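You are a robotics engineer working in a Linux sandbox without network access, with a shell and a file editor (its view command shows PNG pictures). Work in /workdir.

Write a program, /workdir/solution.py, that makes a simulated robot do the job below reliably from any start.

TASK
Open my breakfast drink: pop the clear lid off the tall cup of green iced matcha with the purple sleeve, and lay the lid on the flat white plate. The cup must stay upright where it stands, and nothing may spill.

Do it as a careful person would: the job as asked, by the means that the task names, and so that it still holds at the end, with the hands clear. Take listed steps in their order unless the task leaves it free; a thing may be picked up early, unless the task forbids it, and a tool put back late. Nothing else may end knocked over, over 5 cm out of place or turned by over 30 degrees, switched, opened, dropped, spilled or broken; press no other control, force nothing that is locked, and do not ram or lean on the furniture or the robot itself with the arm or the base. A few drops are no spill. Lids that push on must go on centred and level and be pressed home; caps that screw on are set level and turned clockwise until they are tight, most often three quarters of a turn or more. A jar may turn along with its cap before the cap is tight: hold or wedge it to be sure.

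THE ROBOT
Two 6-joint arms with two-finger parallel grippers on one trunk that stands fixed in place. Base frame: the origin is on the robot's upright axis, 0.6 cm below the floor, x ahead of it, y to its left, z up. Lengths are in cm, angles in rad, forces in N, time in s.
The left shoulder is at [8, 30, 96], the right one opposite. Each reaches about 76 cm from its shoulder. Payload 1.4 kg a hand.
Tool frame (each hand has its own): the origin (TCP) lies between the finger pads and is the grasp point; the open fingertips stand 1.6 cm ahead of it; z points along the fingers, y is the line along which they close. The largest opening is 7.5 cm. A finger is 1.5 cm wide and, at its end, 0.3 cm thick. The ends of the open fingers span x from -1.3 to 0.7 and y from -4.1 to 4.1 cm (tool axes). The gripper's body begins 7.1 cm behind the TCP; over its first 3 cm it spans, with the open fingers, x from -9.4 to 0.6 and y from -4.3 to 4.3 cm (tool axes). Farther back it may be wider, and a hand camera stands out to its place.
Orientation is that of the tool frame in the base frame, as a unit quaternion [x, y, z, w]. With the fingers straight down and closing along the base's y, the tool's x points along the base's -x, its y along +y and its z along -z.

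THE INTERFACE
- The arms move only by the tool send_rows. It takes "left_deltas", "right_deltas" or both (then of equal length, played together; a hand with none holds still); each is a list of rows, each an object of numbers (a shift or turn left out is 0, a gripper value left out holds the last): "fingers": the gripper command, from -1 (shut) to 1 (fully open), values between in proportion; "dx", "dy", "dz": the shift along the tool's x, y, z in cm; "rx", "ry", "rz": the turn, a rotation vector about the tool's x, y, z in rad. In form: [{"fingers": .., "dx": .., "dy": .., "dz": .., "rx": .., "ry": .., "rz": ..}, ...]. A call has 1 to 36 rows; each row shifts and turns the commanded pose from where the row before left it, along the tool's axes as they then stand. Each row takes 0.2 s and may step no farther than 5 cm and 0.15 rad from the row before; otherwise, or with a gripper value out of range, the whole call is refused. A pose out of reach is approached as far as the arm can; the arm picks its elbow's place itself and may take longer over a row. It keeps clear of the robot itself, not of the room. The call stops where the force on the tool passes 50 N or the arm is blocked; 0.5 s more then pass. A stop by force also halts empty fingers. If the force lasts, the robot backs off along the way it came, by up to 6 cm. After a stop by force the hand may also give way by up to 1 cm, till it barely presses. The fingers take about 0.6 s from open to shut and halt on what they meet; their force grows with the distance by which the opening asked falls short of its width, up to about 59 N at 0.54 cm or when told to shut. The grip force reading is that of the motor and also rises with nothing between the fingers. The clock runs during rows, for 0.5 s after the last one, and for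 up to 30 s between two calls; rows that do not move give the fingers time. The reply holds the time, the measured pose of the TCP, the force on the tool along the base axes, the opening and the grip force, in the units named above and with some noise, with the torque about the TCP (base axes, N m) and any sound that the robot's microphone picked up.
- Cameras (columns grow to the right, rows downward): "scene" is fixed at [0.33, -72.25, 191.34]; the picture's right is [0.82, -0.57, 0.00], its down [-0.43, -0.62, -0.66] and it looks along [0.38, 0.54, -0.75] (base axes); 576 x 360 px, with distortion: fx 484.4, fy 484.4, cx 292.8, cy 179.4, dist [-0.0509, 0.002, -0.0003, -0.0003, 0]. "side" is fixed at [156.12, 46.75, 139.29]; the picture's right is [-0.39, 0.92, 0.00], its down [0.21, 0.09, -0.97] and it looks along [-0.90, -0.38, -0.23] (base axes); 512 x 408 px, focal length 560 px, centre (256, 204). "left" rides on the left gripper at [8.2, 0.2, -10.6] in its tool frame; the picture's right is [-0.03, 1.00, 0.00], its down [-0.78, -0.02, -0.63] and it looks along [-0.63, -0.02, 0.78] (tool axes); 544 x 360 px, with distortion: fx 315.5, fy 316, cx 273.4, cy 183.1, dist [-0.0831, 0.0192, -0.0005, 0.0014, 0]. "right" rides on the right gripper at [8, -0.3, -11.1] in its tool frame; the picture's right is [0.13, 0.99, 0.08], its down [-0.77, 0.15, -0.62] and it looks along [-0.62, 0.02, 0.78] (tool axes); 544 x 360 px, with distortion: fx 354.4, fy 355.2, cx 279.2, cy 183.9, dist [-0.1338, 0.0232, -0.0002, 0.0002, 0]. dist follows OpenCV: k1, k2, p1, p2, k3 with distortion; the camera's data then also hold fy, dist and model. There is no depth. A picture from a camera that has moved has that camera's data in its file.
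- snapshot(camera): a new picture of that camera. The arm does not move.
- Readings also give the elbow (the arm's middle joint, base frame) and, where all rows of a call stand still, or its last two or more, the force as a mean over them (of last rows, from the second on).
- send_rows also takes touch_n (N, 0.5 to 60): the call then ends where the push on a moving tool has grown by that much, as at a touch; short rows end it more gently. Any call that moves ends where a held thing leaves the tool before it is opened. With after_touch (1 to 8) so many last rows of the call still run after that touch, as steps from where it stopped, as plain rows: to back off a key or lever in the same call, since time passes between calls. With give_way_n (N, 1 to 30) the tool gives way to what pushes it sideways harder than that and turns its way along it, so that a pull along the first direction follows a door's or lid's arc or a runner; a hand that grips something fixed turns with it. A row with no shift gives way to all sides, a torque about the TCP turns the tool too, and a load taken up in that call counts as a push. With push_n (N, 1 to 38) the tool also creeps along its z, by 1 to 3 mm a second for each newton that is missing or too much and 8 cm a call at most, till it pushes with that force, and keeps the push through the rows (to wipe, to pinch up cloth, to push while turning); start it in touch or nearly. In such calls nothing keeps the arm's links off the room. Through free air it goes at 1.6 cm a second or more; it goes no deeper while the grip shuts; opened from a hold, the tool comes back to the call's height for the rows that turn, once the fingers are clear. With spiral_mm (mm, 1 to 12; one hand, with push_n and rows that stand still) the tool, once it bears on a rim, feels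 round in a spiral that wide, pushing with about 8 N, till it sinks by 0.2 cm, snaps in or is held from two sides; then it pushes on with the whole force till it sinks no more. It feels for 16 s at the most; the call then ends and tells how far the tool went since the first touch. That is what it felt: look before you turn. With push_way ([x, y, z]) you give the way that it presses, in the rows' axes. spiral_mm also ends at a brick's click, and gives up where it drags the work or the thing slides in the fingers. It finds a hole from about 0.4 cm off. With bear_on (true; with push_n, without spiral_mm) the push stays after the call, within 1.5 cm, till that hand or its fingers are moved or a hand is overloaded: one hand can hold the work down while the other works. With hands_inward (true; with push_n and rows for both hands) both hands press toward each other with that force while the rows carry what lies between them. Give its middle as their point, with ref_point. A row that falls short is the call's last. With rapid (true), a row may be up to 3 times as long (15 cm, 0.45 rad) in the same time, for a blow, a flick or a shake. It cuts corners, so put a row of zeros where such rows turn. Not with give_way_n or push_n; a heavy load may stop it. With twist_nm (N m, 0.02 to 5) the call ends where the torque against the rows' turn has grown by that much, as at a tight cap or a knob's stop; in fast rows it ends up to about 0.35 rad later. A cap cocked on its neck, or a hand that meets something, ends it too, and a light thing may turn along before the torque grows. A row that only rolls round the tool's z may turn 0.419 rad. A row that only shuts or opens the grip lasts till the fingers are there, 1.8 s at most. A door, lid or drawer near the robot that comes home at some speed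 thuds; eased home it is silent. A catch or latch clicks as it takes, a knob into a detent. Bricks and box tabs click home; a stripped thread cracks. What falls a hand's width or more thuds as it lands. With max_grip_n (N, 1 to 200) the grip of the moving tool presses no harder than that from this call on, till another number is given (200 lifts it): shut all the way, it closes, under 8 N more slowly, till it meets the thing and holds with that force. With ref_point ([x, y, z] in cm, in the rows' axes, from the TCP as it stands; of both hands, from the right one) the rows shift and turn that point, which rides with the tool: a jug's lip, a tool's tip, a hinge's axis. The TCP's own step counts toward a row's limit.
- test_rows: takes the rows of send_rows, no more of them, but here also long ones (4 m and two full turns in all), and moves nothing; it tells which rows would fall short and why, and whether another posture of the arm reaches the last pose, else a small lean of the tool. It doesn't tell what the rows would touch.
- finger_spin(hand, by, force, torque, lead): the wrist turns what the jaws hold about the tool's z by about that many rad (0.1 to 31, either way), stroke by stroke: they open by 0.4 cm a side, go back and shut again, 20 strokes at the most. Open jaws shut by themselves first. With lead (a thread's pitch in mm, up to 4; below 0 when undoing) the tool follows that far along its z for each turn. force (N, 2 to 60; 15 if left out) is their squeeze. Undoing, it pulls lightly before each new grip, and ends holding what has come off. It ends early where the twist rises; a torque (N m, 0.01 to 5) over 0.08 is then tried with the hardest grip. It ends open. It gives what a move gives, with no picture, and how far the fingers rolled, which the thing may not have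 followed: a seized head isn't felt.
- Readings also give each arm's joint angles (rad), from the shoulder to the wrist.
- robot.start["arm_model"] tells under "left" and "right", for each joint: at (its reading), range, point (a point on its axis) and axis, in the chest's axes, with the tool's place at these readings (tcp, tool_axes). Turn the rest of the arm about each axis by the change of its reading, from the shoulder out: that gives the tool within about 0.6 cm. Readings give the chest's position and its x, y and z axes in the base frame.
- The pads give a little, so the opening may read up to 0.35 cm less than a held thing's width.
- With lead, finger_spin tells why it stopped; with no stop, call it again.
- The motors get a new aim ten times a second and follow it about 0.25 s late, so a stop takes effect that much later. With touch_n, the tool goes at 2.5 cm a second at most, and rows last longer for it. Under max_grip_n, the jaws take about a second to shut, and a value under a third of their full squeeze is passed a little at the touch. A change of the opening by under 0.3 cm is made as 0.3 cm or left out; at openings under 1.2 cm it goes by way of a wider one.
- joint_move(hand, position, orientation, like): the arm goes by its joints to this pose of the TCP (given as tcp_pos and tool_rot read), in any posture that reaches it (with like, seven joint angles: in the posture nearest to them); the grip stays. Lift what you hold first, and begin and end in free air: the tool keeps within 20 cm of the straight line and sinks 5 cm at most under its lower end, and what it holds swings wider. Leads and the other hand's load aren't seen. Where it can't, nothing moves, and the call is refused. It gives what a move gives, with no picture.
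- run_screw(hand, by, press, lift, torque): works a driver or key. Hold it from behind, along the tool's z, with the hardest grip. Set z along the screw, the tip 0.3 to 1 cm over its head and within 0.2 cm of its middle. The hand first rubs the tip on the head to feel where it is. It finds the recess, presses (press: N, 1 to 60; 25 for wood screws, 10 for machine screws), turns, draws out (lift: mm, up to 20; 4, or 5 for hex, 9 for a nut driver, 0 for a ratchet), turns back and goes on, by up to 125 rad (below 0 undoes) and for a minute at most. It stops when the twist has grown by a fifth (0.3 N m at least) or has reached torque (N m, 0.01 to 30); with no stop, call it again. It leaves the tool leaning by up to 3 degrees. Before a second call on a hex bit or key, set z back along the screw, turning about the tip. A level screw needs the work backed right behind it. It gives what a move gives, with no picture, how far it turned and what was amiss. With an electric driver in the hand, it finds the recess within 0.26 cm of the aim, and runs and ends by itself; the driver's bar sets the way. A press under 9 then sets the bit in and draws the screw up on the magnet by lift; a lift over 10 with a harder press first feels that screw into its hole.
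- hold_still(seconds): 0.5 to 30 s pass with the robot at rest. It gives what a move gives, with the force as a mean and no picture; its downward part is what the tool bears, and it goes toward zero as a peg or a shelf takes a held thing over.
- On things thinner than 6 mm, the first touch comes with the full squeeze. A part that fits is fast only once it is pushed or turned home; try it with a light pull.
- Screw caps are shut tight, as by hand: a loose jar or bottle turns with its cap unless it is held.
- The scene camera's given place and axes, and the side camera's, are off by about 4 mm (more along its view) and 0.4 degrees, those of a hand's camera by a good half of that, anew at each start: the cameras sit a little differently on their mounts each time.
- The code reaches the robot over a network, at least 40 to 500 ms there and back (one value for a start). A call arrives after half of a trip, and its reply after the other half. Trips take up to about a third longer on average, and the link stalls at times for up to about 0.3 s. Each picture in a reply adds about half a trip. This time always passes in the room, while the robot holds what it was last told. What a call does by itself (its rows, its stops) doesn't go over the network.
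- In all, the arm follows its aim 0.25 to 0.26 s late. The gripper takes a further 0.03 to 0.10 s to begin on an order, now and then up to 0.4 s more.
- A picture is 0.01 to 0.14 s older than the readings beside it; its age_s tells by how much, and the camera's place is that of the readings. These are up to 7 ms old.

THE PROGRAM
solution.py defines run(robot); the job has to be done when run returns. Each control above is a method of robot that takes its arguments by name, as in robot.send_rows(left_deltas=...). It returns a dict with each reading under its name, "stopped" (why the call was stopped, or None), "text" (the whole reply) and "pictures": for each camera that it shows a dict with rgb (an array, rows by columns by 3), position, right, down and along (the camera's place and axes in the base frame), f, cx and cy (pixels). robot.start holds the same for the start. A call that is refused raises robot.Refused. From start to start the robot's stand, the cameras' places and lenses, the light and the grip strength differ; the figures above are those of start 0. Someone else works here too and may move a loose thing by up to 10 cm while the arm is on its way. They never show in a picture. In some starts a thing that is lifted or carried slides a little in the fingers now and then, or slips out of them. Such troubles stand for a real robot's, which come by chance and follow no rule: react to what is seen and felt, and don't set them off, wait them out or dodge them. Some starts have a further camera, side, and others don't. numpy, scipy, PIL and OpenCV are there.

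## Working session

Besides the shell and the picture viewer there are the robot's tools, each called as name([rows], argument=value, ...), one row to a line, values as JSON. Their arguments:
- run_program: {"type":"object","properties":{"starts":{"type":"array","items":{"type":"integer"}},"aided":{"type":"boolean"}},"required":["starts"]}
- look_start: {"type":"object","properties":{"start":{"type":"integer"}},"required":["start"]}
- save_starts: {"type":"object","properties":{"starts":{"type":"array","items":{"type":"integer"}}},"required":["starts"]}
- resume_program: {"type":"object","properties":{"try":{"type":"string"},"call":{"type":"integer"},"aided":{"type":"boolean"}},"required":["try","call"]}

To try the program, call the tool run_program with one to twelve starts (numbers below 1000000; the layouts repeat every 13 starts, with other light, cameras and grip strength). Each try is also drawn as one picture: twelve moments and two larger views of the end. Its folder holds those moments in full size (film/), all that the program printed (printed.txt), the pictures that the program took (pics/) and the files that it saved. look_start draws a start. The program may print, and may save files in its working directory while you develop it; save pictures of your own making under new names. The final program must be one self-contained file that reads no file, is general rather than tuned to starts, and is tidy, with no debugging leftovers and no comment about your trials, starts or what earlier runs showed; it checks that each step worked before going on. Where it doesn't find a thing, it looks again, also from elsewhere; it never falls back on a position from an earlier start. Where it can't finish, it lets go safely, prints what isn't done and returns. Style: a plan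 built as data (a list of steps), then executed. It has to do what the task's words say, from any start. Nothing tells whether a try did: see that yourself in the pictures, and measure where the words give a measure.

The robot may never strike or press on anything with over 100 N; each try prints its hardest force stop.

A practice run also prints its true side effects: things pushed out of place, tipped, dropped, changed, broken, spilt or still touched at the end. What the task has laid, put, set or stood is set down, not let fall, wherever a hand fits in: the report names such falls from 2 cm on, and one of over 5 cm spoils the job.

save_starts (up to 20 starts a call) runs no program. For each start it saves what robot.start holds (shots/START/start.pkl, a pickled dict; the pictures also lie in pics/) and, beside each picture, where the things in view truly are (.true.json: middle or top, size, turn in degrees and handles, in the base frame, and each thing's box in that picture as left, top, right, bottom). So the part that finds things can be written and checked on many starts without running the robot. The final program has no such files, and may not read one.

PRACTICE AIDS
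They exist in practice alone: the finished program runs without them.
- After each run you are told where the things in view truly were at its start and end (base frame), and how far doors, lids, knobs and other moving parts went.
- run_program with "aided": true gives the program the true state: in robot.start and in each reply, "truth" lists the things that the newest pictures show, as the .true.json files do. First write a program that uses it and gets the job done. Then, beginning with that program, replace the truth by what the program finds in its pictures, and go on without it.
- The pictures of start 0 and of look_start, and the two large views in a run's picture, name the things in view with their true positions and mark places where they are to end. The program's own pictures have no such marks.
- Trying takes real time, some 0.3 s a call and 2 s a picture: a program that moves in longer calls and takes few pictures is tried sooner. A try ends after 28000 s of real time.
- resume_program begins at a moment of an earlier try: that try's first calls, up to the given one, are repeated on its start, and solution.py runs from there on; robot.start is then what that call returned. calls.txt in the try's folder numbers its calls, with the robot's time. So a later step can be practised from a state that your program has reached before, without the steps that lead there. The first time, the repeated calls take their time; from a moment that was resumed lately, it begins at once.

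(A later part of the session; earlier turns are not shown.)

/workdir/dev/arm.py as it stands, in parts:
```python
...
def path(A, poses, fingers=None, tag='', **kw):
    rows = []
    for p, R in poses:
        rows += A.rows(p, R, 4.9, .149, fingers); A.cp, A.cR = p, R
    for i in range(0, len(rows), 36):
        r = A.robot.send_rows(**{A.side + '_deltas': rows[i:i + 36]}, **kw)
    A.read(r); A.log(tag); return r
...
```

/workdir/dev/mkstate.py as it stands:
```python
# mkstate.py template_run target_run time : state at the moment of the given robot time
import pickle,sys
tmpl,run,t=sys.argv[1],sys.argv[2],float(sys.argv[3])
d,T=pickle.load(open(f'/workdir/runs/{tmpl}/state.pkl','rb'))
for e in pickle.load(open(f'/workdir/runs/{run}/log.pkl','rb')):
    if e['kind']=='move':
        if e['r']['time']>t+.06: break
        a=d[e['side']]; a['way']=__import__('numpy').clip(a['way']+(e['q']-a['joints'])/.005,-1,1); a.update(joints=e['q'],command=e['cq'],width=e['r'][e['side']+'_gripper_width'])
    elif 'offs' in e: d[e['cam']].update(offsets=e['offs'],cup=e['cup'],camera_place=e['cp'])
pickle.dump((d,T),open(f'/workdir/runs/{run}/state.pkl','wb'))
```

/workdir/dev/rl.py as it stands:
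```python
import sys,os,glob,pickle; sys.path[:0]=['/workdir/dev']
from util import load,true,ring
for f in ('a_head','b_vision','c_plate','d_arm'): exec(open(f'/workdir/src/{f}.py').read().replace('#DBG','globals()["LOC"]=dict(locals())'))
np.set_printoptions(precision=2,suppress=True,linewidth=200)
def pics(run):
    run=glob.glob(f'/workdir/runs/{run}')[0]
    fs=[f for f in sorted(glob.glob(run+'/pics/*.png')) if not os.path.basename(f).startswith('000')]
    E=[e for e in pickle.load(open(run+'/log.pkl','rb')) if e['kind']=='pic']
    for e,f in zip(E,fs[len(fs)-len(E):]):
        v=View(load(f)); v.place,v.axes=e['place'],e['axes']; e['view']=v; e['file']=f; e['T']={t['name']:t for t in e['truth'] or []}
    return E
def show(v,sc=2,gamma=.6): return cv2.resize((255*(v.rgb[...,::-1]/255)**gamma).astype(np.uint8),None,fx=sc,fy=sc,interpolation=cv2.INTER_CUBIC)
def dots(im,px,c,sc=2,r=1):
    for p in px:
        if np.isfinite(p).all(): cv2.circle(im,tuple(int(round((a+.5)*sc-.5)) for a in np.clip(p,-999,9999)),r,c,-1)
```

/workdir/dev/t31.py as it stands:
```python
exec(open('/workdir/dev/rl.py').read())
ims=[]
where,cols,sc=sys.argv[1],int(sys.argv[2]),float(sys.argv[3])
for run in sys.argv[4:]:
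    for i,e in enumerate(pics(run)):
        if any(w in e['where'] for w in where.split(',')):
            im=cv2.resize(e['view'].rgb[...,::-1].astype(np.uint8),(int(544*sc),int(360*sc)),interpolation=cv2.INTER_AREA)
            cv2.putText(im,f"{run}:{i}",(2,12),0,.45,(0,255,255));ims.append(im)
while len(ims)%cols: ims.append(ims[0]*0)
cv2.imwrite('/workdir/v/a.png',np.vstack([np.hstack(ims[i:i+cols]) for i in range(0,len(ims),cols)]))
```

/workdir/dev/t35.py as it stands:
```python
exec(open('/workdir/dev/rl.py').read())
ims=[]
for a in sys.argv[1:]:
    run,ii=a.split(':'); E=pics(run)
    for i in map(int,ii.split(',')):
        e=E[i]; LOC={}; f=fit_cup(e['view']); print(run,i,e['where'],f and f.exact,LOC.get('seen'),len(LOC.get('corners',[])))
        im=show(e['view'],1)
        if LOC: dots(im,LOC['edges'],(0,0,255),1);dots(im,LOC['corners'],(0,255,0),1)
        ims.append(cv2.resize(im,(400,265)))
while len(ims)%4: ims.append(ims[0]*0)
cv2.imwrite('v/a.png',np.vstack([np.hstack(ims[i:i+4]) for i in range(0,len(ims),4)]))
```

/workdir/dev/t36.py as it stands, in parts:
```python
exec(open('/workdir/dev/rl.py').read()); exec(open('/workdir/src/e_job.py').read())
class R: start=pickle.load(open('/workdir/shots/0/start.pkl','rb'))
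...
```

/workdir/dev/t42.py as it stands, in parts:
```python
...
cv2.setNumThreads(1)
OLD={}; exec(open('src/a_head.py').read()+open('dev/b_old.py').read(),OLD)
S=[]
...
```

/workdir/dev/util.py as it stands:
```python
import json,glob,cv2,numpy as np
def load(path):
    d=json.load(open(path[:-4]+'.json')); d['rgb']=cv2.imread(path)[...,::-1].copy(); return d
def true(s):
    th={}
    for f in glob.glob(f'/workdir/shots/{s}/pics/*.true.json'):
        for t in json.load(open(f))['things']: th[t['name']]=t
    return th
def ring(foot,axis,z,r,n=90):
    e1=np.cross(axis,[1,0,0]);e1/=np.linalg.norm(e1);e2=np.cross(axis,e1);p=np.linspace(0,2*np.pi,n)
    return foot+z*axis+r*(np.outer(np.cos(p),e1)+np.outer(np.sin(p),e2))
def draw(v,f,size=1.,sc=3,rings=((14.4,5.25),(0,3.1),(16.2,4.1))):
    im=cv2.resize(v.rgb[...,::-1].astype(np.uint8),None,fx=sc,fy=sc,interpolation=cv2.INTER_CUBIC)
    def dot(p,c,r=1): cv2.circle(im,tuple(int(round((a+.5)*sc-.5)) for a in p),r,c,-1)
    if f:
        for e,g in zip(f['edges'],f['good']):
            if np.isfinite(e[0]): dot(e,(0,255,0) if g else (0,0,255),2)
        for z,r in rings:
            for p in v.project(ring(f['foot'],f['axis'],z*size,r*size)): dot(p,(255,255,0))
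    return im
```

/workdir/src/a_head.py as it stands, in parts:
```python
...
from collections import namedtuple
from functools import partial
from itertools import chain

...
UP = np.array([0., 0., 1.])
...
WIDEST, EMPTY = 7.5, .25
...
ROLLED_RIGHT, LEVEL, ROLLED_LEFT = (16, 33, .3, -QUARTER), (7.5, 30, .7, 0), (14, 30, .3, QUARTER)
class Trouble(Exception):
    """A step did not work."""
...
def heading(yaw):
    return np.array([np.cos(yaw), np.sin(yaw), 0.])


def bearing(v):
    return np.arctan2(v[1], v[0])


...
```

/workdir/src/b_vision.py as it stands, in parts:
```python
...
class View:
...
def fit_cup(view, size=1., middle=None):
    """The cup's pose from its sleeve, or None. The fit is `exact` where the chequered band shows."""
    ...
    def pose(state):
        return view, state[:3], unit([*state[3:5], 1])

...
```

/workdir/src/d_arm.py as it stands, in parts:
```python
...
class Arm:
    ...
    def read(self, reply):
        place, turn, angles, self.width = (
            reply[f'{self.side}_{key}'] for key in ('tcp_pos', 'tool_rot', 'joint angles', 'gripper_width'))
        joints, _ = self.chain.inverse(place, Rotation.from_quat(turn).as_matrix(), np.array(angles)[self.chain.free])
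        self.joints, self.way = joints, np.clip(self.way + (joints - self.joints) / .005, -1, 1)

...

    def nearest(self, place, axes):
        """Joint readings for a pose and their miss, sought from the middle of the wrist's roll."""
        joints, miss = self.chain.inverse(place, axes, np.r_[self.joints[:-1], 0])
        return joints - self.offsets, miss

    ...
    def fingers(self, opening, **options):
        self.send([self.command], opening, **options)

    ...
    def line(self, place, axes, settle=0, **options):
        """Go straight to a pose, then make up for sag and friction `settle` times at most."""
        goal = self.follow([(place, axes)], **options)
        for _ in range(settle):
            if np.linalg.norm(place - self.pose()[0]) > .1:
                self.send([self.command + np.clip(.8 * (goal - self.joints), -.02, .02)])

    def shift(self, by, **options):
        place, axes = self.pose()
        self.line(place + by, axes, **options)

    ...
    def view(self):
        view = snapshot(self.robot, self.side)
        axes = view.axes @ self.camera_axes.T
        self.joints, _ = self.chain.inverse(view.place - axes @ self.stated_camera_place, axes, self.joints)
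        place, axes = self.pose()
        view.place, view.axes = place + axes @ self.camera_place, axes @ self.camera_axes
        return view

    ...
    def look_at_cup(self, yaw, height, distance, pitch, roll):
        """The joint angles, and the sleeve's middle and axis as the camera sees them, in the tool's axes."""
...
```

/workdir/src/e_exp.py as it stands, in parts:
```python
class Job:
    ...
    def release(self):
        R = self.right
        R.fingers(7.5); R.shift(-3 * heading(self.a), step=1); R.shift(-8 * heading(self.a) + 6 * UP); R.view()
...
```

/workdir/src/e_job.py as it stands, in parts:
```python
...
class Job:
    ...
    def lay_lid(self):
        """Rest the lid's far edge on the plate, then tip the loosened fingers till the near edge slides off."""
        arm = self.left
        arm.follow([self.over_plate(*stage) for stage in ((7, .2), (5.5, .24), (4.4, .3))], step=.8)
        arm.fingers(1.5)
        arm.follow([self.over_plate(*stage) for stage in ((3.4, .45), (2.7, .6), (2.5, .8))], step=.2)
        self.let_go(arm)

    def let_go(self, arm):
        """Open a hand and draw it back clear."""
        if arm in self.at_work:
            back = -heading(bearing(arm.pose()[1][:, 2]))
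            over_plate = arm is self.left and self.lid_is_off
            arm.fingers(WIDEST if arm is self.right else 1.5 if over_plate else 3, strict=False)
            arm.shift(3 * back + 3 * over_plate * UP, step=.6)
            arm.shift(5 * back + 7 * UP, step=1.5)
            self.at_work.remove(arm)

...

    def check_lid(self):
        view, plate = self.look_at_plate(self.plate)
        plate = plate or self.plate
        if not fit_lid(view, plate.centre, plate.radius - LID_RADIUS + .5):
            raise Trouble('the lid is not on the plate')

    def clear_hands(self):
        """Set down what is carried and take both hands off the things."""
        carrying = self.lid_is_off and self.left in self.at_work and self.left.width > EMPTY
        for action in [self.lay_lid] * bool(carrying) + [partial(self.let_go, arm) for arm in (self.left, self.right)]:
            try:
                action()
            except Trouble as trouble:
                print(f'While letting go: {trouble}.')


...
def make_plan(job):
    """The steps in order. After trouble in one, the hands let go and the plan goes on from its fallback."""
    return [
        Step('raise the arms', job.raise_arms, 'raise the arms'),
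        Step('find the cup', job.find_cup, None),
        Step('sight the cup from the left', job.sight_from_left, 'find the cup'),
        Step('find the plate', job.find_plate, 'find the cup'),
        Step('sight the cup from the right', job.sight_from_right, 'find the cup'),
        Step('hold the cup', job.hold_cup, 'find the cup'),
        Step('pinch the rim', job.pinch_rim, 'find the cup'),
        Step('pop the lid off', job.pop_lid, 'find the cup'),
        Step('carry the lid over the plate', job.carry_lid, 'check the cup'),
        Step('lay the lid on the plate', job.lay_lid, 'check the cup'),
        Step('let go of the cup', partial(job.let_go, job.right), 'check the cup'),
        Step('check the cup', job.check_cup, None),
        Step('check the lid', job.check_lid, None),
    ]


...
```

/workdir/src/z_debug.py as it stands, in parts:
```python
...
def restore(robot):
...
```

```bash
cd /workdir; cat > dev/t44.py <<'EOF'
exec(open('/workdir/dev/rl.py').read())
import copy,multiprocessing as mp
cv2.setNumThreads(1)
S=[]
for r in sorted(glob.glob('runs/02[014]_*')):
    E=pics(os.path.basename(r))
    for w,n in (('hold_cup',2),('pinch_rim/track',-1)):
        L=[e for e in E if e['where'].startswith(w) and e['cam']==('right' if n==2 else 'left')]
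        if len(L)>max(n,0): S.append((r[5:],w[:4],L[n]))
def job(k):
    r,w,e=S[k]; v=e['view']; rng=np.random.default_rng(k); base=fit_cup(v,1.,e['cup']+8.2*UP); col=np.median(v.rgb[LOC['mask']],0); out=[]
    for g in (.8,.65,.5,.4):
        v3=copy.copy(v); v3.rgb=np.clip(v.rgb*g+rng.normal(0,1.5,v.rgb.shape),0,255).round().astype(np.float32)
        f=fit_cup(v3,1.,e['cup']+8.2*UP); out.append(round(float(np.linalg.norm(f.middle-base.middle)),2) if f and f.exact else f and 'inex')
    return r,w,col,out
with mp.Pool(2) as p:
    for r in p.map(job,range(len(S))):
        if r[1]=='hold' or not all(isinstance(x,float) and x<.2 for x in r[3]): print(*r)
EOF
OMP_NUM_THREADS=1 python3 dev/t44.py
```

```text
multiprocessing.pool.RemoteTraceback: 
"""
Traceback (most recent call last):
  File "/workdir/dev/t44.py", line 14, in job
    f=fit_cup(v3,1.,e['cup']+8.2*UP); out.append(round(float(np.linalg.norm(f.middle-base.middle)),2) if f and f.exact else f and 'inex')
                                                                                     ^^^^^^^^^^^
AttributeError: 'NoneType' object has no attribute 'middle'
"""

The above exception was the direct cause of the following exception:

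Traceback (most recent call last):
  File "/workdir/dev/t44.py", line 17, in <module>
    for r in p.map(job,range(len(S))):
             ~~~~~^^^^^^^^^^^^^^^^^^^
AttributeError: 'NoneType' object has no attribute 'middle'
```

```bash
cd /workdir; sed -i "s/base=fit_cup(v,1.,e\['cup'\]+8.2\*UP);/base=fit_cup(v,1.,e['cup']+8.2*UP) or print('guess failed',r,w) or fit_cup(v) or CupFit(np.zeros(3),0,0);/; s/f=fit_cup(v3,1.,e\['cup'\]+8.2\*UP);/f=fit_cup(v3,1.,e['cup']+8.2*UP) or fit_cup(v3);/" dev/t44.py; OMP_NUM_THREADS=1 python3 dev/t44.py
```

```text
guess failed 021_start109 pinc
020_start0 hold [33. 22. 35.] [0.01, 0.0, 0.01, 0.01]
020_start1 hold [20. 13. 20.] [0.01, 0.01, 0.01, 0.02]
020_start1 pinc [35. 22. 34.] [0.02, 0.01, 0.02, 0.2]
020_start5 hold [28. 20. 24.] [0.01, 0.01, 0.01, 0.0]
020_start7 hold [20. 13. 19.] [0.01, 0.01, 0.02, 0.02]
020_start8 hold [33. 17. 26.] [0.0, 0.01, 0.02, 0.01]
021_start100 hold [24. 15. 22.] [0.01, 0.01, 0.03, 0.02]
021_start101 hold [25. 13. 17.] [0.0, 0.01, 0.01, 0.01]
021_start101 pinc [31. 19. 27.] [None, None, None, None]
021_start102 hold [21. 17. 22.] [0.01, 0.0, 0.0, 0.01]
021_start103 hold [19. 13. 18.] [0.01, 0.01, 0.02, 0.01]
021_start104 hold [32. 21. 29.] [0.01, 0.01, 0.01, 0.02]
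021_start105 hold [19. 13. 18.] [0.01, 0.01, 0.01, 0.01]
021_start106 hold [24. 18. 27.] [0.01, 0.01, 0.01, 0.0]
021_start107 hold [23. 14. 20.] [0.01, 0.02, 0.01, 0.03]
021_start108 hold [30. 21. 26.] [0.01, 0.0, 0.01, 0.0]
021_start108 pinc [39. 29. 44.] [0.01, 0.04, 0.05, 0.22]
021_start109 hold [25. 19. 24.] [0.01, 0.01, 0.02, 0.01]
021_start109 pinc [46. 28. 42.] [121.31, 121.32, 121.33, 121.32]
021_start110 hold [22. 13. 19.] [0.01, 0.01, 0.01, 0.02]
021_start111 hold [22. 13. 19.] [0.02, 0.01, 0.01, 0.03]
024_start2011 hold [23. 17. 25.] [0.0, 0.0, 0.0, 0.0]
```

```bash
cd /workdir; python3 dev/t35.py 021_start101:13,14 021_start109:14,15
```

```text
021_start101 13 hold_cup/track_cup True [0.92 0.   1.   1.  ] 14
021_start101 14 pinch_rim/track_cup None [0.38 0.38 0.54 0.  ] 5
021_start109 14 hold_cup/track_cup True [0.88 0.   1.   0.  ] 13
021_start109 15 pinch_rim/track_cup None [0.12 0.58 0.38 0.  ] 6
```

View /workdir/v/a.png

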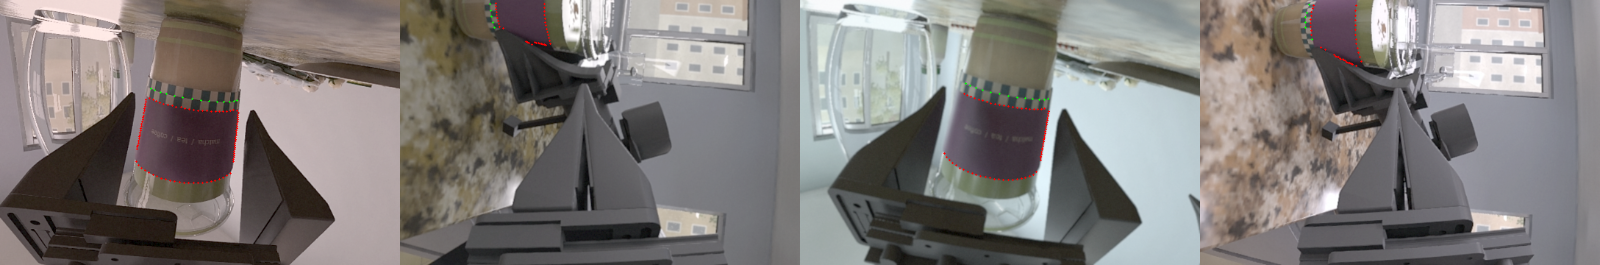

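```bash
cd /workdir/src; python3 - <<'EOF'
s=open('e_job.py').read()
a=s.index("    def let_go(self, arm):"); b=s.index("    def check_lid(self):")
s=s[:a]+'''    def withdraw(self, arm, rise=0):
        back = -heading(bearing(arm.pose()[1][:, 2]))
        arm.shift(3 * back + rise * UP, step=.4)
        arm.shift(5 * back + 7 * UP, step=1.5)
        self.at_work.remove(arm)

    def release_lid(self):
        """Take the left hand off the lid, after setting it down if it is carried."""
        arm = self.left
        if arm not in self.at_work:
            return
        if self.lid_is_off and arm.width > EMPTY:
            self.lay_lid()
        else:
            arm.fingers(3, strict=False)
            self.withdraw(arm)

    def release_cup(self):
        """Ease the grip, then slip the fingers down the cup's taper so that they can't drag it along."""
        arm = self.right
        if arm not in self.at_work:
            return
        for opening in np.linspace(arm.width - .3, WIDEST, 4):
            arm.fingers(opening, strict=False)
        place, axes = arm.pose()
        dipped = axes @ Rotation.from_rotvec([0, .06, 0]).as_matrix()
        arm.line(place - .8 * heading(self.hold_yaw) - .7 * UP, dipped, step=.08)
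        self.withdraw(arm)

    def check_cup(self):
        arm, before = self.right, self.right.cup
        arm.fingers(0)
        axis = arm.look_at_cup(self.hold_yaw - .2, *LEVEL)[2]
        if (arm.pose()[1] @ axis)[2] < np.cos(.15) or np.linalg.norm(arm.cup - before) > 2.5:
            raise Trouble('the cup does not stand upright where it stood')

'''+s[b:]
s=s.replace("        self.let_go(arm)\n","        self.withdraw(arm, rise=3)\n")
s=s.replace('''        """Set down what is carried and take both hands off the things."""
        carrying = self.lid_is_off and self.left in self.at_work and self.left.width > EMPTY
        for action in [self.lay_lid] * bool(carrying) + [partial(self.let_go, arm) for arm in (self.left, self.right)]:
            try:
                action()
''','''        for release in (self.release_lid, self.release_cup):
            try:
                release()
''')
s=s.replace("partial(job.let_go, job.right)","job.release_cup")
open('e_job.py','w').write(s)
s=open('a_head.py').read().replace("from functools import partial\n","");open('a_head.py','w').write(s)
EOF
grep -n "partial\|let_go" *.py | grep -v '^x_'; ./mk e_job.py
```

```text
(no output)
```

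run_program(starts=[2008,2011], aided=true)

```text
start 2008: the program ran to its end; ended at 155 s after 86 calls; force stops 0; side effects: drink tipped; spilled 502 ml or g; drink was pushed out of place; something was spilt; drink was moved or tipped; picture: runs/033_start2008/film.png
truly, at the start (base frame, cm): iced matcha cup middle [60.0, -8.0, 98.8], turned 95.0 degrees; fork middle [46.8, -22.0, 72.7], turned -175.0 degrees; fork middle [46.5, -18.1, 72.7], turned -175.0 degrees; fork middle [46.1, -14.1, 72.7], turned -175.0 degrees; spoon middle [45.5, -6.2, 72.4], turned -175.0 degrees; cutlery tray middle [45.6, -8.2, 72.8], turned 95.0 degrees; cutlery drawer middle [48.0, -4.5, 74.0], slid to 6.33 (shut 0.0, open 38.0); spoon middle [45.0, -0.8, 72.4], turned -175.0 degrees; cereal bowl middle [56.6, -51.8, 94.9], turned 113.0 degrees; spoon middle [44.6, 4.6, 72.4], turned -175.0 degrees; towel drawer middle [49.6, 52.8, 74.0], slid to 0.0 (shut 0.0, open 38.0); sip lid middle [60.0, -8.0, 106.6], turned 95.0 degrees; side plate middle [50.9, 16.3, 92.3], turned 95.0 degrees; chia pudding cup middle [71.6, -32.1, 95.0], turned 110.0 degrees; white rose middle [68.1, 42.5, 93.0], turned 107.0 degrees; pudding lid middle [71.6, -32.1, 98.6], turned 110.0 degrees
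truly, at the end (base frame, cm): iced matcha cup middle [40.9, -30.3, 95.1], turned 122.0 degrees; sip lid middle [50.1, 17.5, 92.8], turned 118.0 degrees; side plate middle [50.9, 16.3, 92.3], turned 95.0 degrees; pudding lid middle [71.6, -32.1, 98.6], turned 110.0 degrees; chia pudding cup middle [71.6, -32.1, 95.0], turned 110.0 degrees; paper straw middle [71.4, 8.0, 91.6], turned -151.0 degrees; cutlery drawer middle [48.0, -4.5, 74.0], slid to 6.33 (shut 0.0, open 38.0); spoon middle [44.6, 4.6, 72.4], turned -175.0 degrees; cutlery tray middle [45.6, -8.2, 72.8], turned 95.0 degrees; spoon middle [45.5, -6.2, 72.4], turned -175.0 degrees; glass vase middle [86.4, -12.1, 104.1], turned 65.0 degrees; spoon middle [45.0, -0.8, 72.4], turned -175.0 degrees; cereal bowl middle [56.6, -51.8, 94.9], turned 113.0 degrees; white rose middle [70.6, 35.6, 94.3], turned 85.0 degrees; clear flower sleeve middle [76.6, 37.7, 93.7], its own corners [[83.0, 25.5, 92.6], [88.1, 51.0, 95.6], [62.8, 48.9, 95.2], [72.2, 24.6, 92.7]], 88% lying open; teaspoon middle [87.4, -31.4, 92.1], turned 179.0 degrees
truly, parts that move: cutlery drawer slides from 0 (shut) to 380 (open) mm: 63.3 at the start, 63.3 to 63.3 on the way, 63.3 at the end; towel drawer slides from 0 (shut) to 380 (open) mm: 0 at the start, 0 to 0 on the way, 0 at the end
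size 0.997 res 0.4; p0.60 p0.71 size 0.992 res 0.9; gap [ 1.49  0.   -0.27]; B2.36 c7.30 w7.33; [5.16 w0.7]; pull 10 True 11.8 0.61 7.0; p0.71 p0.55 Could not check the cup: the right hand gets no clear view of the cup.
Not done: check the cup, check the lid.

start 2011: the program ran to its end; ended at 163 s after 90 calls; force stops 0; side effects: none; picture: runs/033_start2011/film.png
truly, at the start (base frame, cm): iced matcha cup middle [62.1, -0.2, 101.1], turned 96.0 degrees; side plate middle [52.1, 24.5, 94.4], turned 96.0 degrees; spoon middle [45.8, 11.8, 73.9], turned -174.0 degrees; spoon middle [46.4, 6.4, 73.9], turned -174.0 degrees; cereal bowl middle [64.2, -48.1, 96.6], turned 74.0 degrees; cutlery drawer middle [49.5, 3.0, 75.5], slid to 6.71 (shut 0.0, open 39.0); spoon middle [47.0, 1.1, 73.9], turned -174.0 degrees; sip lid middle [62.2, -0.2, 109.1], turned 96.0 degrees
truly, at the end (base frame, cm): iced matcha cup middle [62.2, -0.1, 101.1], turned 95.0 degrees; sip lid middle [52.3, 24.3, 94.9], turned 124.0 degrees; side plate middle [52.1, 24.5, 94.4], turned 96.0 degrees; pudding lid middle [74.8, -24.6, 100.8], turned 111.0 degrees; chia pudding cup middle [74.8, -24.6, 97.1], turned 111.0 degrees; glass vase middle [83.7, -8.7, 104.9], turned 43.0 degrees; fork middle [48.3, -10.6, 74.0], turned -173.0 degrees; fork middle [48.7, -14.4, 74.0], turned -173.0 degrees; fork middle [47.9, -6.7, 74.0], turned -173.0 degrees; cutlery drawer middle [49.5, 3.0, 75.5], slid to 6.71 (shut 0.0, open 39.0); cutlery tray middle [47.2, -0.8, 74.3], turned 96.0 degrees; cereal bowl middle [64.2, -48.1, 96.6], turned 74.0 degrees; white rose middle [71.8, 45.0, 96.0], turned 73.0 degrees; teaspoon middle [91.7, -18.9, 94.1], turned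 -164.0 degrees; paper straw middle [77.5, 20.0, 93.6], turned 177.0 degrees; spoon middle [45.8, 11.8, 73.9], turned -174.0 degrees
truly, parts that move: cutlery drawer slides from 0 (shut) to 390 (open) mm: 67.1 at the start, 67.1 to 67.1 on the way, 67.1 at the end
size 1.018 res 1.4; p0.73 p0.71 size 1.018 res 0.4; gap [ 0.2  -0.39  0.16]; B2.53 c7.30 w7.21; [5.22 w0.61]; [5.09 w0.61]; [4.95 w0.65]; pull 9 True 10.6 0.65 6.7; p0.71 p0.41 p0.71 l0.85 Done: the lid lies on the plate and the cup stands upright.
```

```bash
cd /workdir; sed -n '/hold_cup/,$p' runs/033_start2008/dbg.txt | grep -vE " l (pinch|lay|carry|pop)" | cut -c1-170;  python3 dev/t31.py hold_cup,pinch_rim,check_cup 4 .7 033_start2008
```

```text
53.0 r hold_cup p[ 51.96 -17.03 100.99] e[0.13 0.01 0.6 ] pit19 F[2. 0. 2.] w7.5 g0.0 
  pic 11 right hold_cup/track_cup cup[60.0,-8.0,98.8]t0 lid[60.0,-8.0,106.6]t0 pl[50.9,16.3,92.3]t0
     cup [61.05 -7.91 91.2 ] lean[-0.2  0.1] True
56.1 r hold_cup p[ 54.38 -14.28  98.73] e[-0.37 -0.16 -0.25] pit20 F[-4. -1.  1.] w7.5 g0.1 
  pic 12 right hold_cup/track_cup cup[60.0,-8.0,98.8]t0 lid[60.0,-8.0,106.6]t0 pl[50.9,16.3,92.3]t0
     cup [60.96 -7.62 91.24] lean[-0.3 -0. ] True
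59.1 r hold_cup p[ 57.09 -11.53  98.15] e[-0.35 -0.23  0.01] pit19 F[-6. -2. -2.] w7.5 g0.1 
60.2 r hold_cup p[ 57.26 -11.4   98.14] e[-0.19 -0.12  0.17] pit19 F[-3. -1.  0.] w7.5 g0.0 
61.4 r hold_cup p[ 57.36 -11.36  98.32] e[ 0.04 -0.    0.51] pit19 F[ 1. -0.  2.] w7.5 g0.1 
  pic 13 right hold_cup/track_cup cup[60.0,-8.0,98.8]t0 lid[60.0,-8.0,106.6]t0 pl[50.9,16.3,92.3]t0
     cup [60.98 -7.63 91.28] lean[-0.3 -0.1] True
63.4 r hold_cup p[ 57.75 -10.79  97.38] e[-0.17 -0.2   0.09] pit20 F[-5. -1.  0.] w7.5 g0.0 
64.5 r hold_cup p[ 58.07 -10.6   97.97] e[-0.09 -0.18  0.2 ] pit19 F[-3. -0. -1.] w7.5 g0.1 
66.9 r hold_cup p[59.4  -9.24 98.17] e[-0.05 -0.16  0.39] pit19 F[ 1. -0.  1.] w7.5 g0.1 
68.0 r hold_cup p[59.43 -9.17 98.07] e[ 0.03 -0.06  0.45] pit19 F[-2.  1.  2.] w7.5 g0.1 
70.1 r hold_cup p[59.47 -9.12 98.12] e[ 0.06 -0.01  0.5 ] pit19 F[-1. -1.  1.] w7.33 g6.4 
NOTE B2.36 c7.30 w7.33
71.4 r hold_cup p[59.47 -9.13 98.11] e[ 0.06 -0.02  0.49] pit19 F[-2. -0.  1.] w7.02 g50.8 
  pic 14 left pinch_rim/track_cup cup[60.0,-8.0,98.8]t0 lid[60.0,-8.0,106.6]t0 pl[50.9,16.3,92.3]t0
     cup [59.83 -8.01 91.58] lean[ 0.6 -0.7] True
  pic 15 left pinch_rim/track_cup cup[60.0,-8.0,98.8]t0 lid[60.0,-8.0,106.6]t0 pl[50.9,16.3,92.3]t0
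     cup [59.74 -8.08 91.55] lean[ 0.8 -0.8] True
NOTE [5.16 w0.7]
93.3 r pop_lid p[59.47 -9.15 98.09] e[0.3  0.08 1.25] pit19 F[ 0. -0.  2.] w7.0 g49.9 
94.7 r pop_lid p[59.45 -9.13 98.07] e[0.53 0.22 2.01] pit19 F[ 1. -1.  2.] w7.0 g50.2 
96.0 r pop_lid p[59.45 -9.14 98.05] e[0.79 0.33 2.76] pit19 F[-3. -1.  3.] w7.0 g49.8 
97.3 r pop_lid p[59.44 -9.13 98.03] e[1.06 0.47 3.5 ] pit19 F[-1. -1.  4.] w7.0 g49.5 
98.6 r pop_lid p[59.43 -9.13 98.  ] e[1.34 0.61 4.22] pit19 F[-0. -1.  6.] w7.0 g49.7 
99.9 r pop_lid p[59.42 -9.13 97.96] e[1.64 0.74 4.93] pit19 F[-0. -1.  5.] w7.0 g49.3 
101.2 r pop_lid p[59.41 -9.15 97.93] e[1.95 0.86 5.63] pit19 F[-0.  0.  6.] w7.0 g50.0 
102.5 r pop_lid p[59.44 -9.21 97.91] e[2.31 0.95 6.34] pit19 F[-3. -2.  5.] w7.0 g49.3 
103.8 r pop_lid p[59.4  -9.16 97.88] e[2.62 1.14 7.03] pit19 F[ 1. -0.  9.] w7.0 g49.7 
105.2 r pop_lid p[59.38 -9.14 97.83] e[2.96 1.32 7.68] pit19 F[ 0. -1.  9.] w7.0 g49.6 ['heard: pop']
NOTE pull 10 True 11.8 0.61 7.0
107.6 r pop_lid p[59.48 -9.05 98.1 ] e[0.07 0.06 0.48] pit19 F[-5. -1. -0.] w7.0 g49.3 
  pic 16 left carry_lid/look_at_plate cup[60.0,-8.0,98.8]t0 lid[46.3,26.2,110.8]t26 pl[50.9,16.3,92.3]t0
     fit_plate Circle(score=np.float32(0.7078116), centre=array([50.05, 17.38, 91.67]), radius=np.float64(9.25))
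  pic 17 left carry_lid cup[60.0,-8.0,98.8]t0 lid[51.7,17.3,104.0]t15 pl[50.9,16.3,92.3]t0
     fit_plate Circle(score=np.float32(0.55366504), centre=array([50.3 , 16.63, 91.67]), radius=np.float64(9.25))
132.8 r release_cup p[59.48 -9.06 98.11] e[0.07 0.05 0.49] pit19 F[-2. -1. -1.] w7.06 g36.0 
134.4 r release_cup p[59.48 -9.06 98.1 ] e[0.07 0.05 0.48] pit19 F[0. 0. 2.] w7.18 g21.2 
136.1 r release_cup p[59.35 -9.08 97.95] e[-0.06  0.03  0.33] pit19 F[1. 1. 1.] w7.3 g5.0 
137.2 r release_cup p[59.35 -9.08 97.95] e[-0.06  0.03  0.33] pit19 F[ 1. -1.  1.] w7.3 g5.3 
140.9 r release_cup p[59.37 -9.31 97.95] e[0.26 0.54 0.59] pit21 F[ 0.  0. -0.] w7.3 g5.8 
143.4 r release_cup/withdraw p[ 57.3  -11.48  97.86] e[0.43 0.58 0.48] pit21 F[5. 3. 0.] w7.3 g4.9 
146.1 r release_cup/withdraw p[ 52.73 -15.3  103.33] e[-0.57  0.21 -1.13] pit24 F[-3.  0. -2.] w7.5 g0.1 
147.6 r check_cup p[ 53.17 -15.2  104.2 ] e[-0.13  0.31 -0.25] pit22 F[ 0. -1.  1.] w0.0 g41.9 
149.4 r check_cup p[ 49.02 -15.5  109.32] e[-0.03  0.06 -0.27] pit41 F[-6. -2. -6.] w0.0 g41.7 
  pic 18 right check_cup cup[40.9,-30.3,95.1]t83 lid[50.1,17.5,92.8]t0 pl[50.9,16.3,92.3]t0
     cup None
151.8 r check_cup p[ 43.75 -23.5  112.85] e[ 0.16  0.14 -0.39] pit41 F[-3.  2. -6.] w0.0 g41.2 
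  pic 19 right check_cup cup[40.9,-30.3,95.1]t83 lid[50.1,17.5,92.8]t0 pl[50.9,16.3,92.3]t0
     cup None
154.4 r check_cup p[ 49.42 -12.64 109.25] e[-0.25  0.22  0.39] pit40 F[4. 1. 4.] w0.0 g41.0 
  pic 20 right check_cup cup[40.9,-30.3,95.1]t83 lid[50.1,17.5,92.8]t0 pl[50.9,16.3,92.3]t0
     cup None
```

View /workdir/runs/033_start2008/film.png

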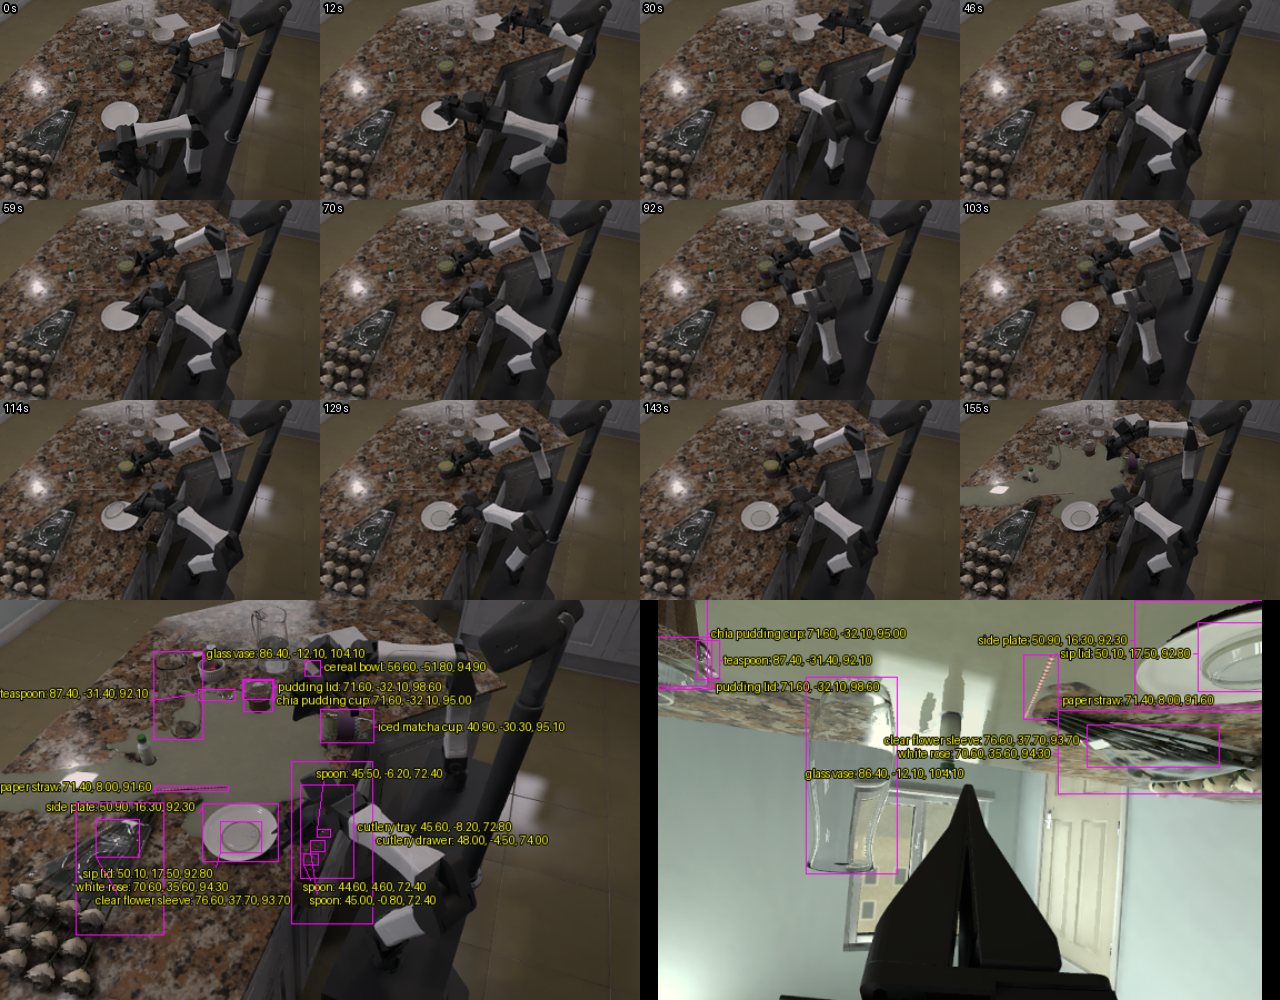

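```bash
cd /workdir; sed -n 69,80p runs/033_start2008/calls.txt; grep -c . runs/033_start2008/calls.txt; grep "release_cup" runs/033_start2011/dbg.txt | cut -c1-150; python3 dev/mkstate.py 026_start2011 033_start2008 131.5; cd src; cat > x_rel2.py <<'EOF'

def run(robot):
    j = restore(robot); arm = j.right; j.hold_yaw = bearing(arm.pose()[1][:, 2]); print(arm.camera_place, arm.stated_camera_place)
    for o in (6.7, 7.1, 7.5): arm.fingers(o)
    arm.view()
    place, axes = arm.pose()
    dipped = axes @ Rotation.from_rotvec([0, .06, 0]).as_matrix()
    arm.line(place - .8 * heading(j.hold_yaw) - .7 * UP, dipped, step=.08); arm.view()
    arm.shift(-3 * heading(j.hold_yaw), step=.4); arm.view()
    print(open('dbg.txt').read())
EOF
./mk "e_job.py x_rel2.py" 033_start2008
```

```text
69 122.6 s send_rows
70 125.6 s send_rows
71 128.9 s send_rows
72 131.1 s send_rows
73 132.8 s send_rows
74 134.4 s send_rows
75 136.1 s send_rows
76 137.2 s send_rows
77 140.9 s send_rows
78 143.4 s send_rows
79 146.1 s send_rows
80 147.6 s send_rows
86
141.7 r release_cup p[60.28 -2.79 99.68] e[ 0.02 -0.22  0.34] pit19 F[-5. -2. -0.] w6.77 g37.0 
144.2 r release_cup p[60.22 -2.7  99.73] e[-0.04 -0.13  0.39] pit19 F[ 0. -1.  1.] w6.94 g17.2 
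145.8 r release_cup p[60.14 -2.73 99.52] e[-0.12 -0.16  0.18] pit20 F[-1. -1.  1.] w7.11 g0.3 
147.0 r release_cup p[60.15 -2.73 99.49] e[-0.12 -0.16  0.16] pit20 F[-4. -1. -1.] w7.51 g0.1 
150.8 r release_cup p[59.9  -3.34 98.91] e[-0.02  0.03  0.1 ] pit23 F[-3. -0. -0.] w7.51 g0.0 
153.3 r release_cup/withdraw p[58.06 -5.54 97.98] e[ 0.1   0.2  -0.84] pit24 F[5. 3. 0.] w7.51 g0.1 
155.5 r release_cup/withdraw p[ 54.82  -9.46 104.88] e[ 0.15  0.2  -0.87] pit24 F[ 1.  1. -2.] w7.51 g0.0 
```

resume_program(try="033_start2008", call=72, aided=true)

```text
start 2008: the program ran to its end; ended at 143 s after 8 calls; force stops 0; side effects: the hand isn't clear of drink; picture: runs/034_start2008/film.png
truly, at the start (base frame, cm): iced matcha cup middle [60.0, -8.0, 98.8], turned 95.0 degrees; fork middle [46.8, -22.0, 72.7], turned -175.0 degrees; fork middle [46.5, -18.1, 72.7], turned -175.0 degrees; fork middle [46.1, -14.1, 72.7], turned -175.0 degrees; spoon middle [45.5, -6.2, 72.4], turned -175.0 degrees; cutlery tray middle [45.6, -8.2, 72.8], turned 95.0 degrees; cutlery drawer middle [48.0, -4.5, 74.0], slid to 6.33 (shut 0.0, open 38.0); spoon middle [45.0, -0.8, 72.4], turned -175.0 degrees; cereal bowl middle [56.6, -51.8, 94.9], turned 113.0 degrees; spoon middle [44.6, 4.6, 72.4], turned -175.0 degrees; towel drawer middle [49.6, 52.8, 74.0], slid to 0.0 (shut 0.0, open 38.0); sip lid middle [60.0, -8.0, 106.6], turned 95.0 degrees; side plate middle [50.9, 16.3, 92.3], turned 95.0 degrees; chia pudding cup middle [71.6, -32.1, 95.0], turned 110.0 degrees; white rose middle [68.1, 42.5, 93.0], turned 107.0 degrees; pudding lid middle [71.6, -32.1, 98.6], turned 110.0 degrees
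truly, at the end (base frame, cm): iced matcha cup middle [60.0, -7.9, 98.8], turned 95.0 degrees; sip lid middle [50.1, 17.5, 92.8], turned 118.0 degrees; side plate middle [50.9, 16.3, 92.3], turned 95.0 degrees; paper straw middle [72.1, 4.3, 91.6], turned -155.0 degrees; cutlery drawer middle [48.0, -4.5, 74.0], slid to 6.33 (shut 0.0, open 38.0); chia pudding cup middle [71.6, -32.1, 95.0], turned 110.0 degrees; pudding lid middle [71.6, -32.1, 98.6], turned 110.0 degrees; cutlery tray middle [45.6, -8.2, 72.8], turned 95.0 degrees; spoon middle [45.5, -6.2, 72.4], turned -175.0 degrees; spoon middle [45.0, -0.8, 72.4], turned -175.0 degrees; glass vase middle [86.4, -12.1, 104.1], turned 65.0 degrees; spoon middle [44.6, 4.6, 72.4], turned -175.0 degrees; teaspoon middle [87.4, -31.4, 92.1], turned 179.0 degrees; flower food bottle middle [88.9, 3.8, 96.0], turned 138.0 degrees; green cap middle [88.9, 3.8, 100.3], turned 138.0 degrees; cereal bowl middle [56.6, -51.8, 94.9], turned 113.0 degrees
truly, parts that move: cutlery drawer slides from 0 (shut) to 380 (open) mm: 63.3 at the start, 63.3 to 63.3 on the way, 63.3 at the end; towel drawer slides from 0 (shut) to 380 (open) mm: 0 at the start, 0 to 0 on the way, 0 at the end
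[  8.56  -0.58 -10.51] [  8.33  -1.12 -10.83]
132.7 r  p[59.47 -9.04 98.13] e[0.03 0.09 0.55] pit19 F[-0. -0.  0.] w7.06 g36.4 
134.3 r  p[59.41 -9.09 98.04] e[-0.03  0.04  0.46] pit19 F[0. 1. 0.] w7.22 g13.2 
135.4 r  p[59.41 -9.08 98.04] e[-0.03  0.05  0.46] pit19 F[-0.  0.  0.] w7.5 g0.0 
  pic 0 right  cup[60.0,-7.9,98.8]t0 lid[50.1,17.5,92.8]t0 pl[50.9,16.3,92.3]t0
139.7 r  p[58.97 -9.62 96.98] e[-0.21  0.22 -0.17] pit22 F[-2.  0. -0.] w7.5 g0.0 
  pic 1 right  cup[60.0,-7.9,98.8]t0 lid[50.1,17.5,92.8]t0 pl[50.9,16.3,92.3]t0
142.7 r  p[ 57.01 -11.51  96.77] e[-0.1   0.39 -0.5 ] pit23 F[5. 2. 0.] w7.5 g0.1 
  pic 2 right  cup[60.0,-7.9,98.8]t0 lid[50.1,17.5,92.8]t0 pl[50.9,16.3,92.3]t0
```

```bash
cd /workdir/src; python3 - <<'EOF'
s=open('e_job.py').read()
s=s.replace('''        for opening in np.linspace(arm.width - .3, WIDEST, 4):
            arm.fingers(opening, strict=False)
''','''        if not arm.is_open():
            for opening in (WIDEST - 1, WIDEST - .5, WIDEST):
                arm.fingers(opening, strict=False)
        if not arm.is_open():
            raise Trouble('the right hand does not open')
''')
s=s.replace('''dipped, step=.08)
        self.withdraw(arm)''','''dipped, step=.08)
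        self.withdraw(arm, rise=.7)''')
s=s.replace("job.carry_lid, 'check the cup')","job.carry_lid, 'let go of the cup')").replace("job.lay_lid, 'check the cup')","job.lay_lid, 'let go of the cup')").replace("job.release_cup, 'check the cup')","job.release_cup, 'let go of the cup')")
open('e_job.py','w').write(s)
s=open('d_arm.py').read()
s=s.replace('''    def nearest(self''','''    def is_open(self):
        return self.width > WIDEST - .1

    def nearest(self''')
open('d_arm.py','w').write(s)
EOF
grep -h "hold_cup" ../runs/02[01]*/dbg.txt | grep -oE "w7\.[0-9]+ g0\.[0-9]" | cut -d' ' -f1 | sort | uniq -c; python3 - <<'EOF'
import pickle,glob
W=[pickle.load(open(f,'rb')) for f in glob.glob('/workdir/shots/*/start.pkl')]
print(sorted({w[k] for w in W for k in ('left_gripper_width','right_gripper_width')}))
EOF
./mk e_job.py
```

```text
     14 w7.47
     16 w7.48
     49 w7.49
     58 w7.5
     29 w7.51
[7.49, 7.5, 7.51, 7.52]
```

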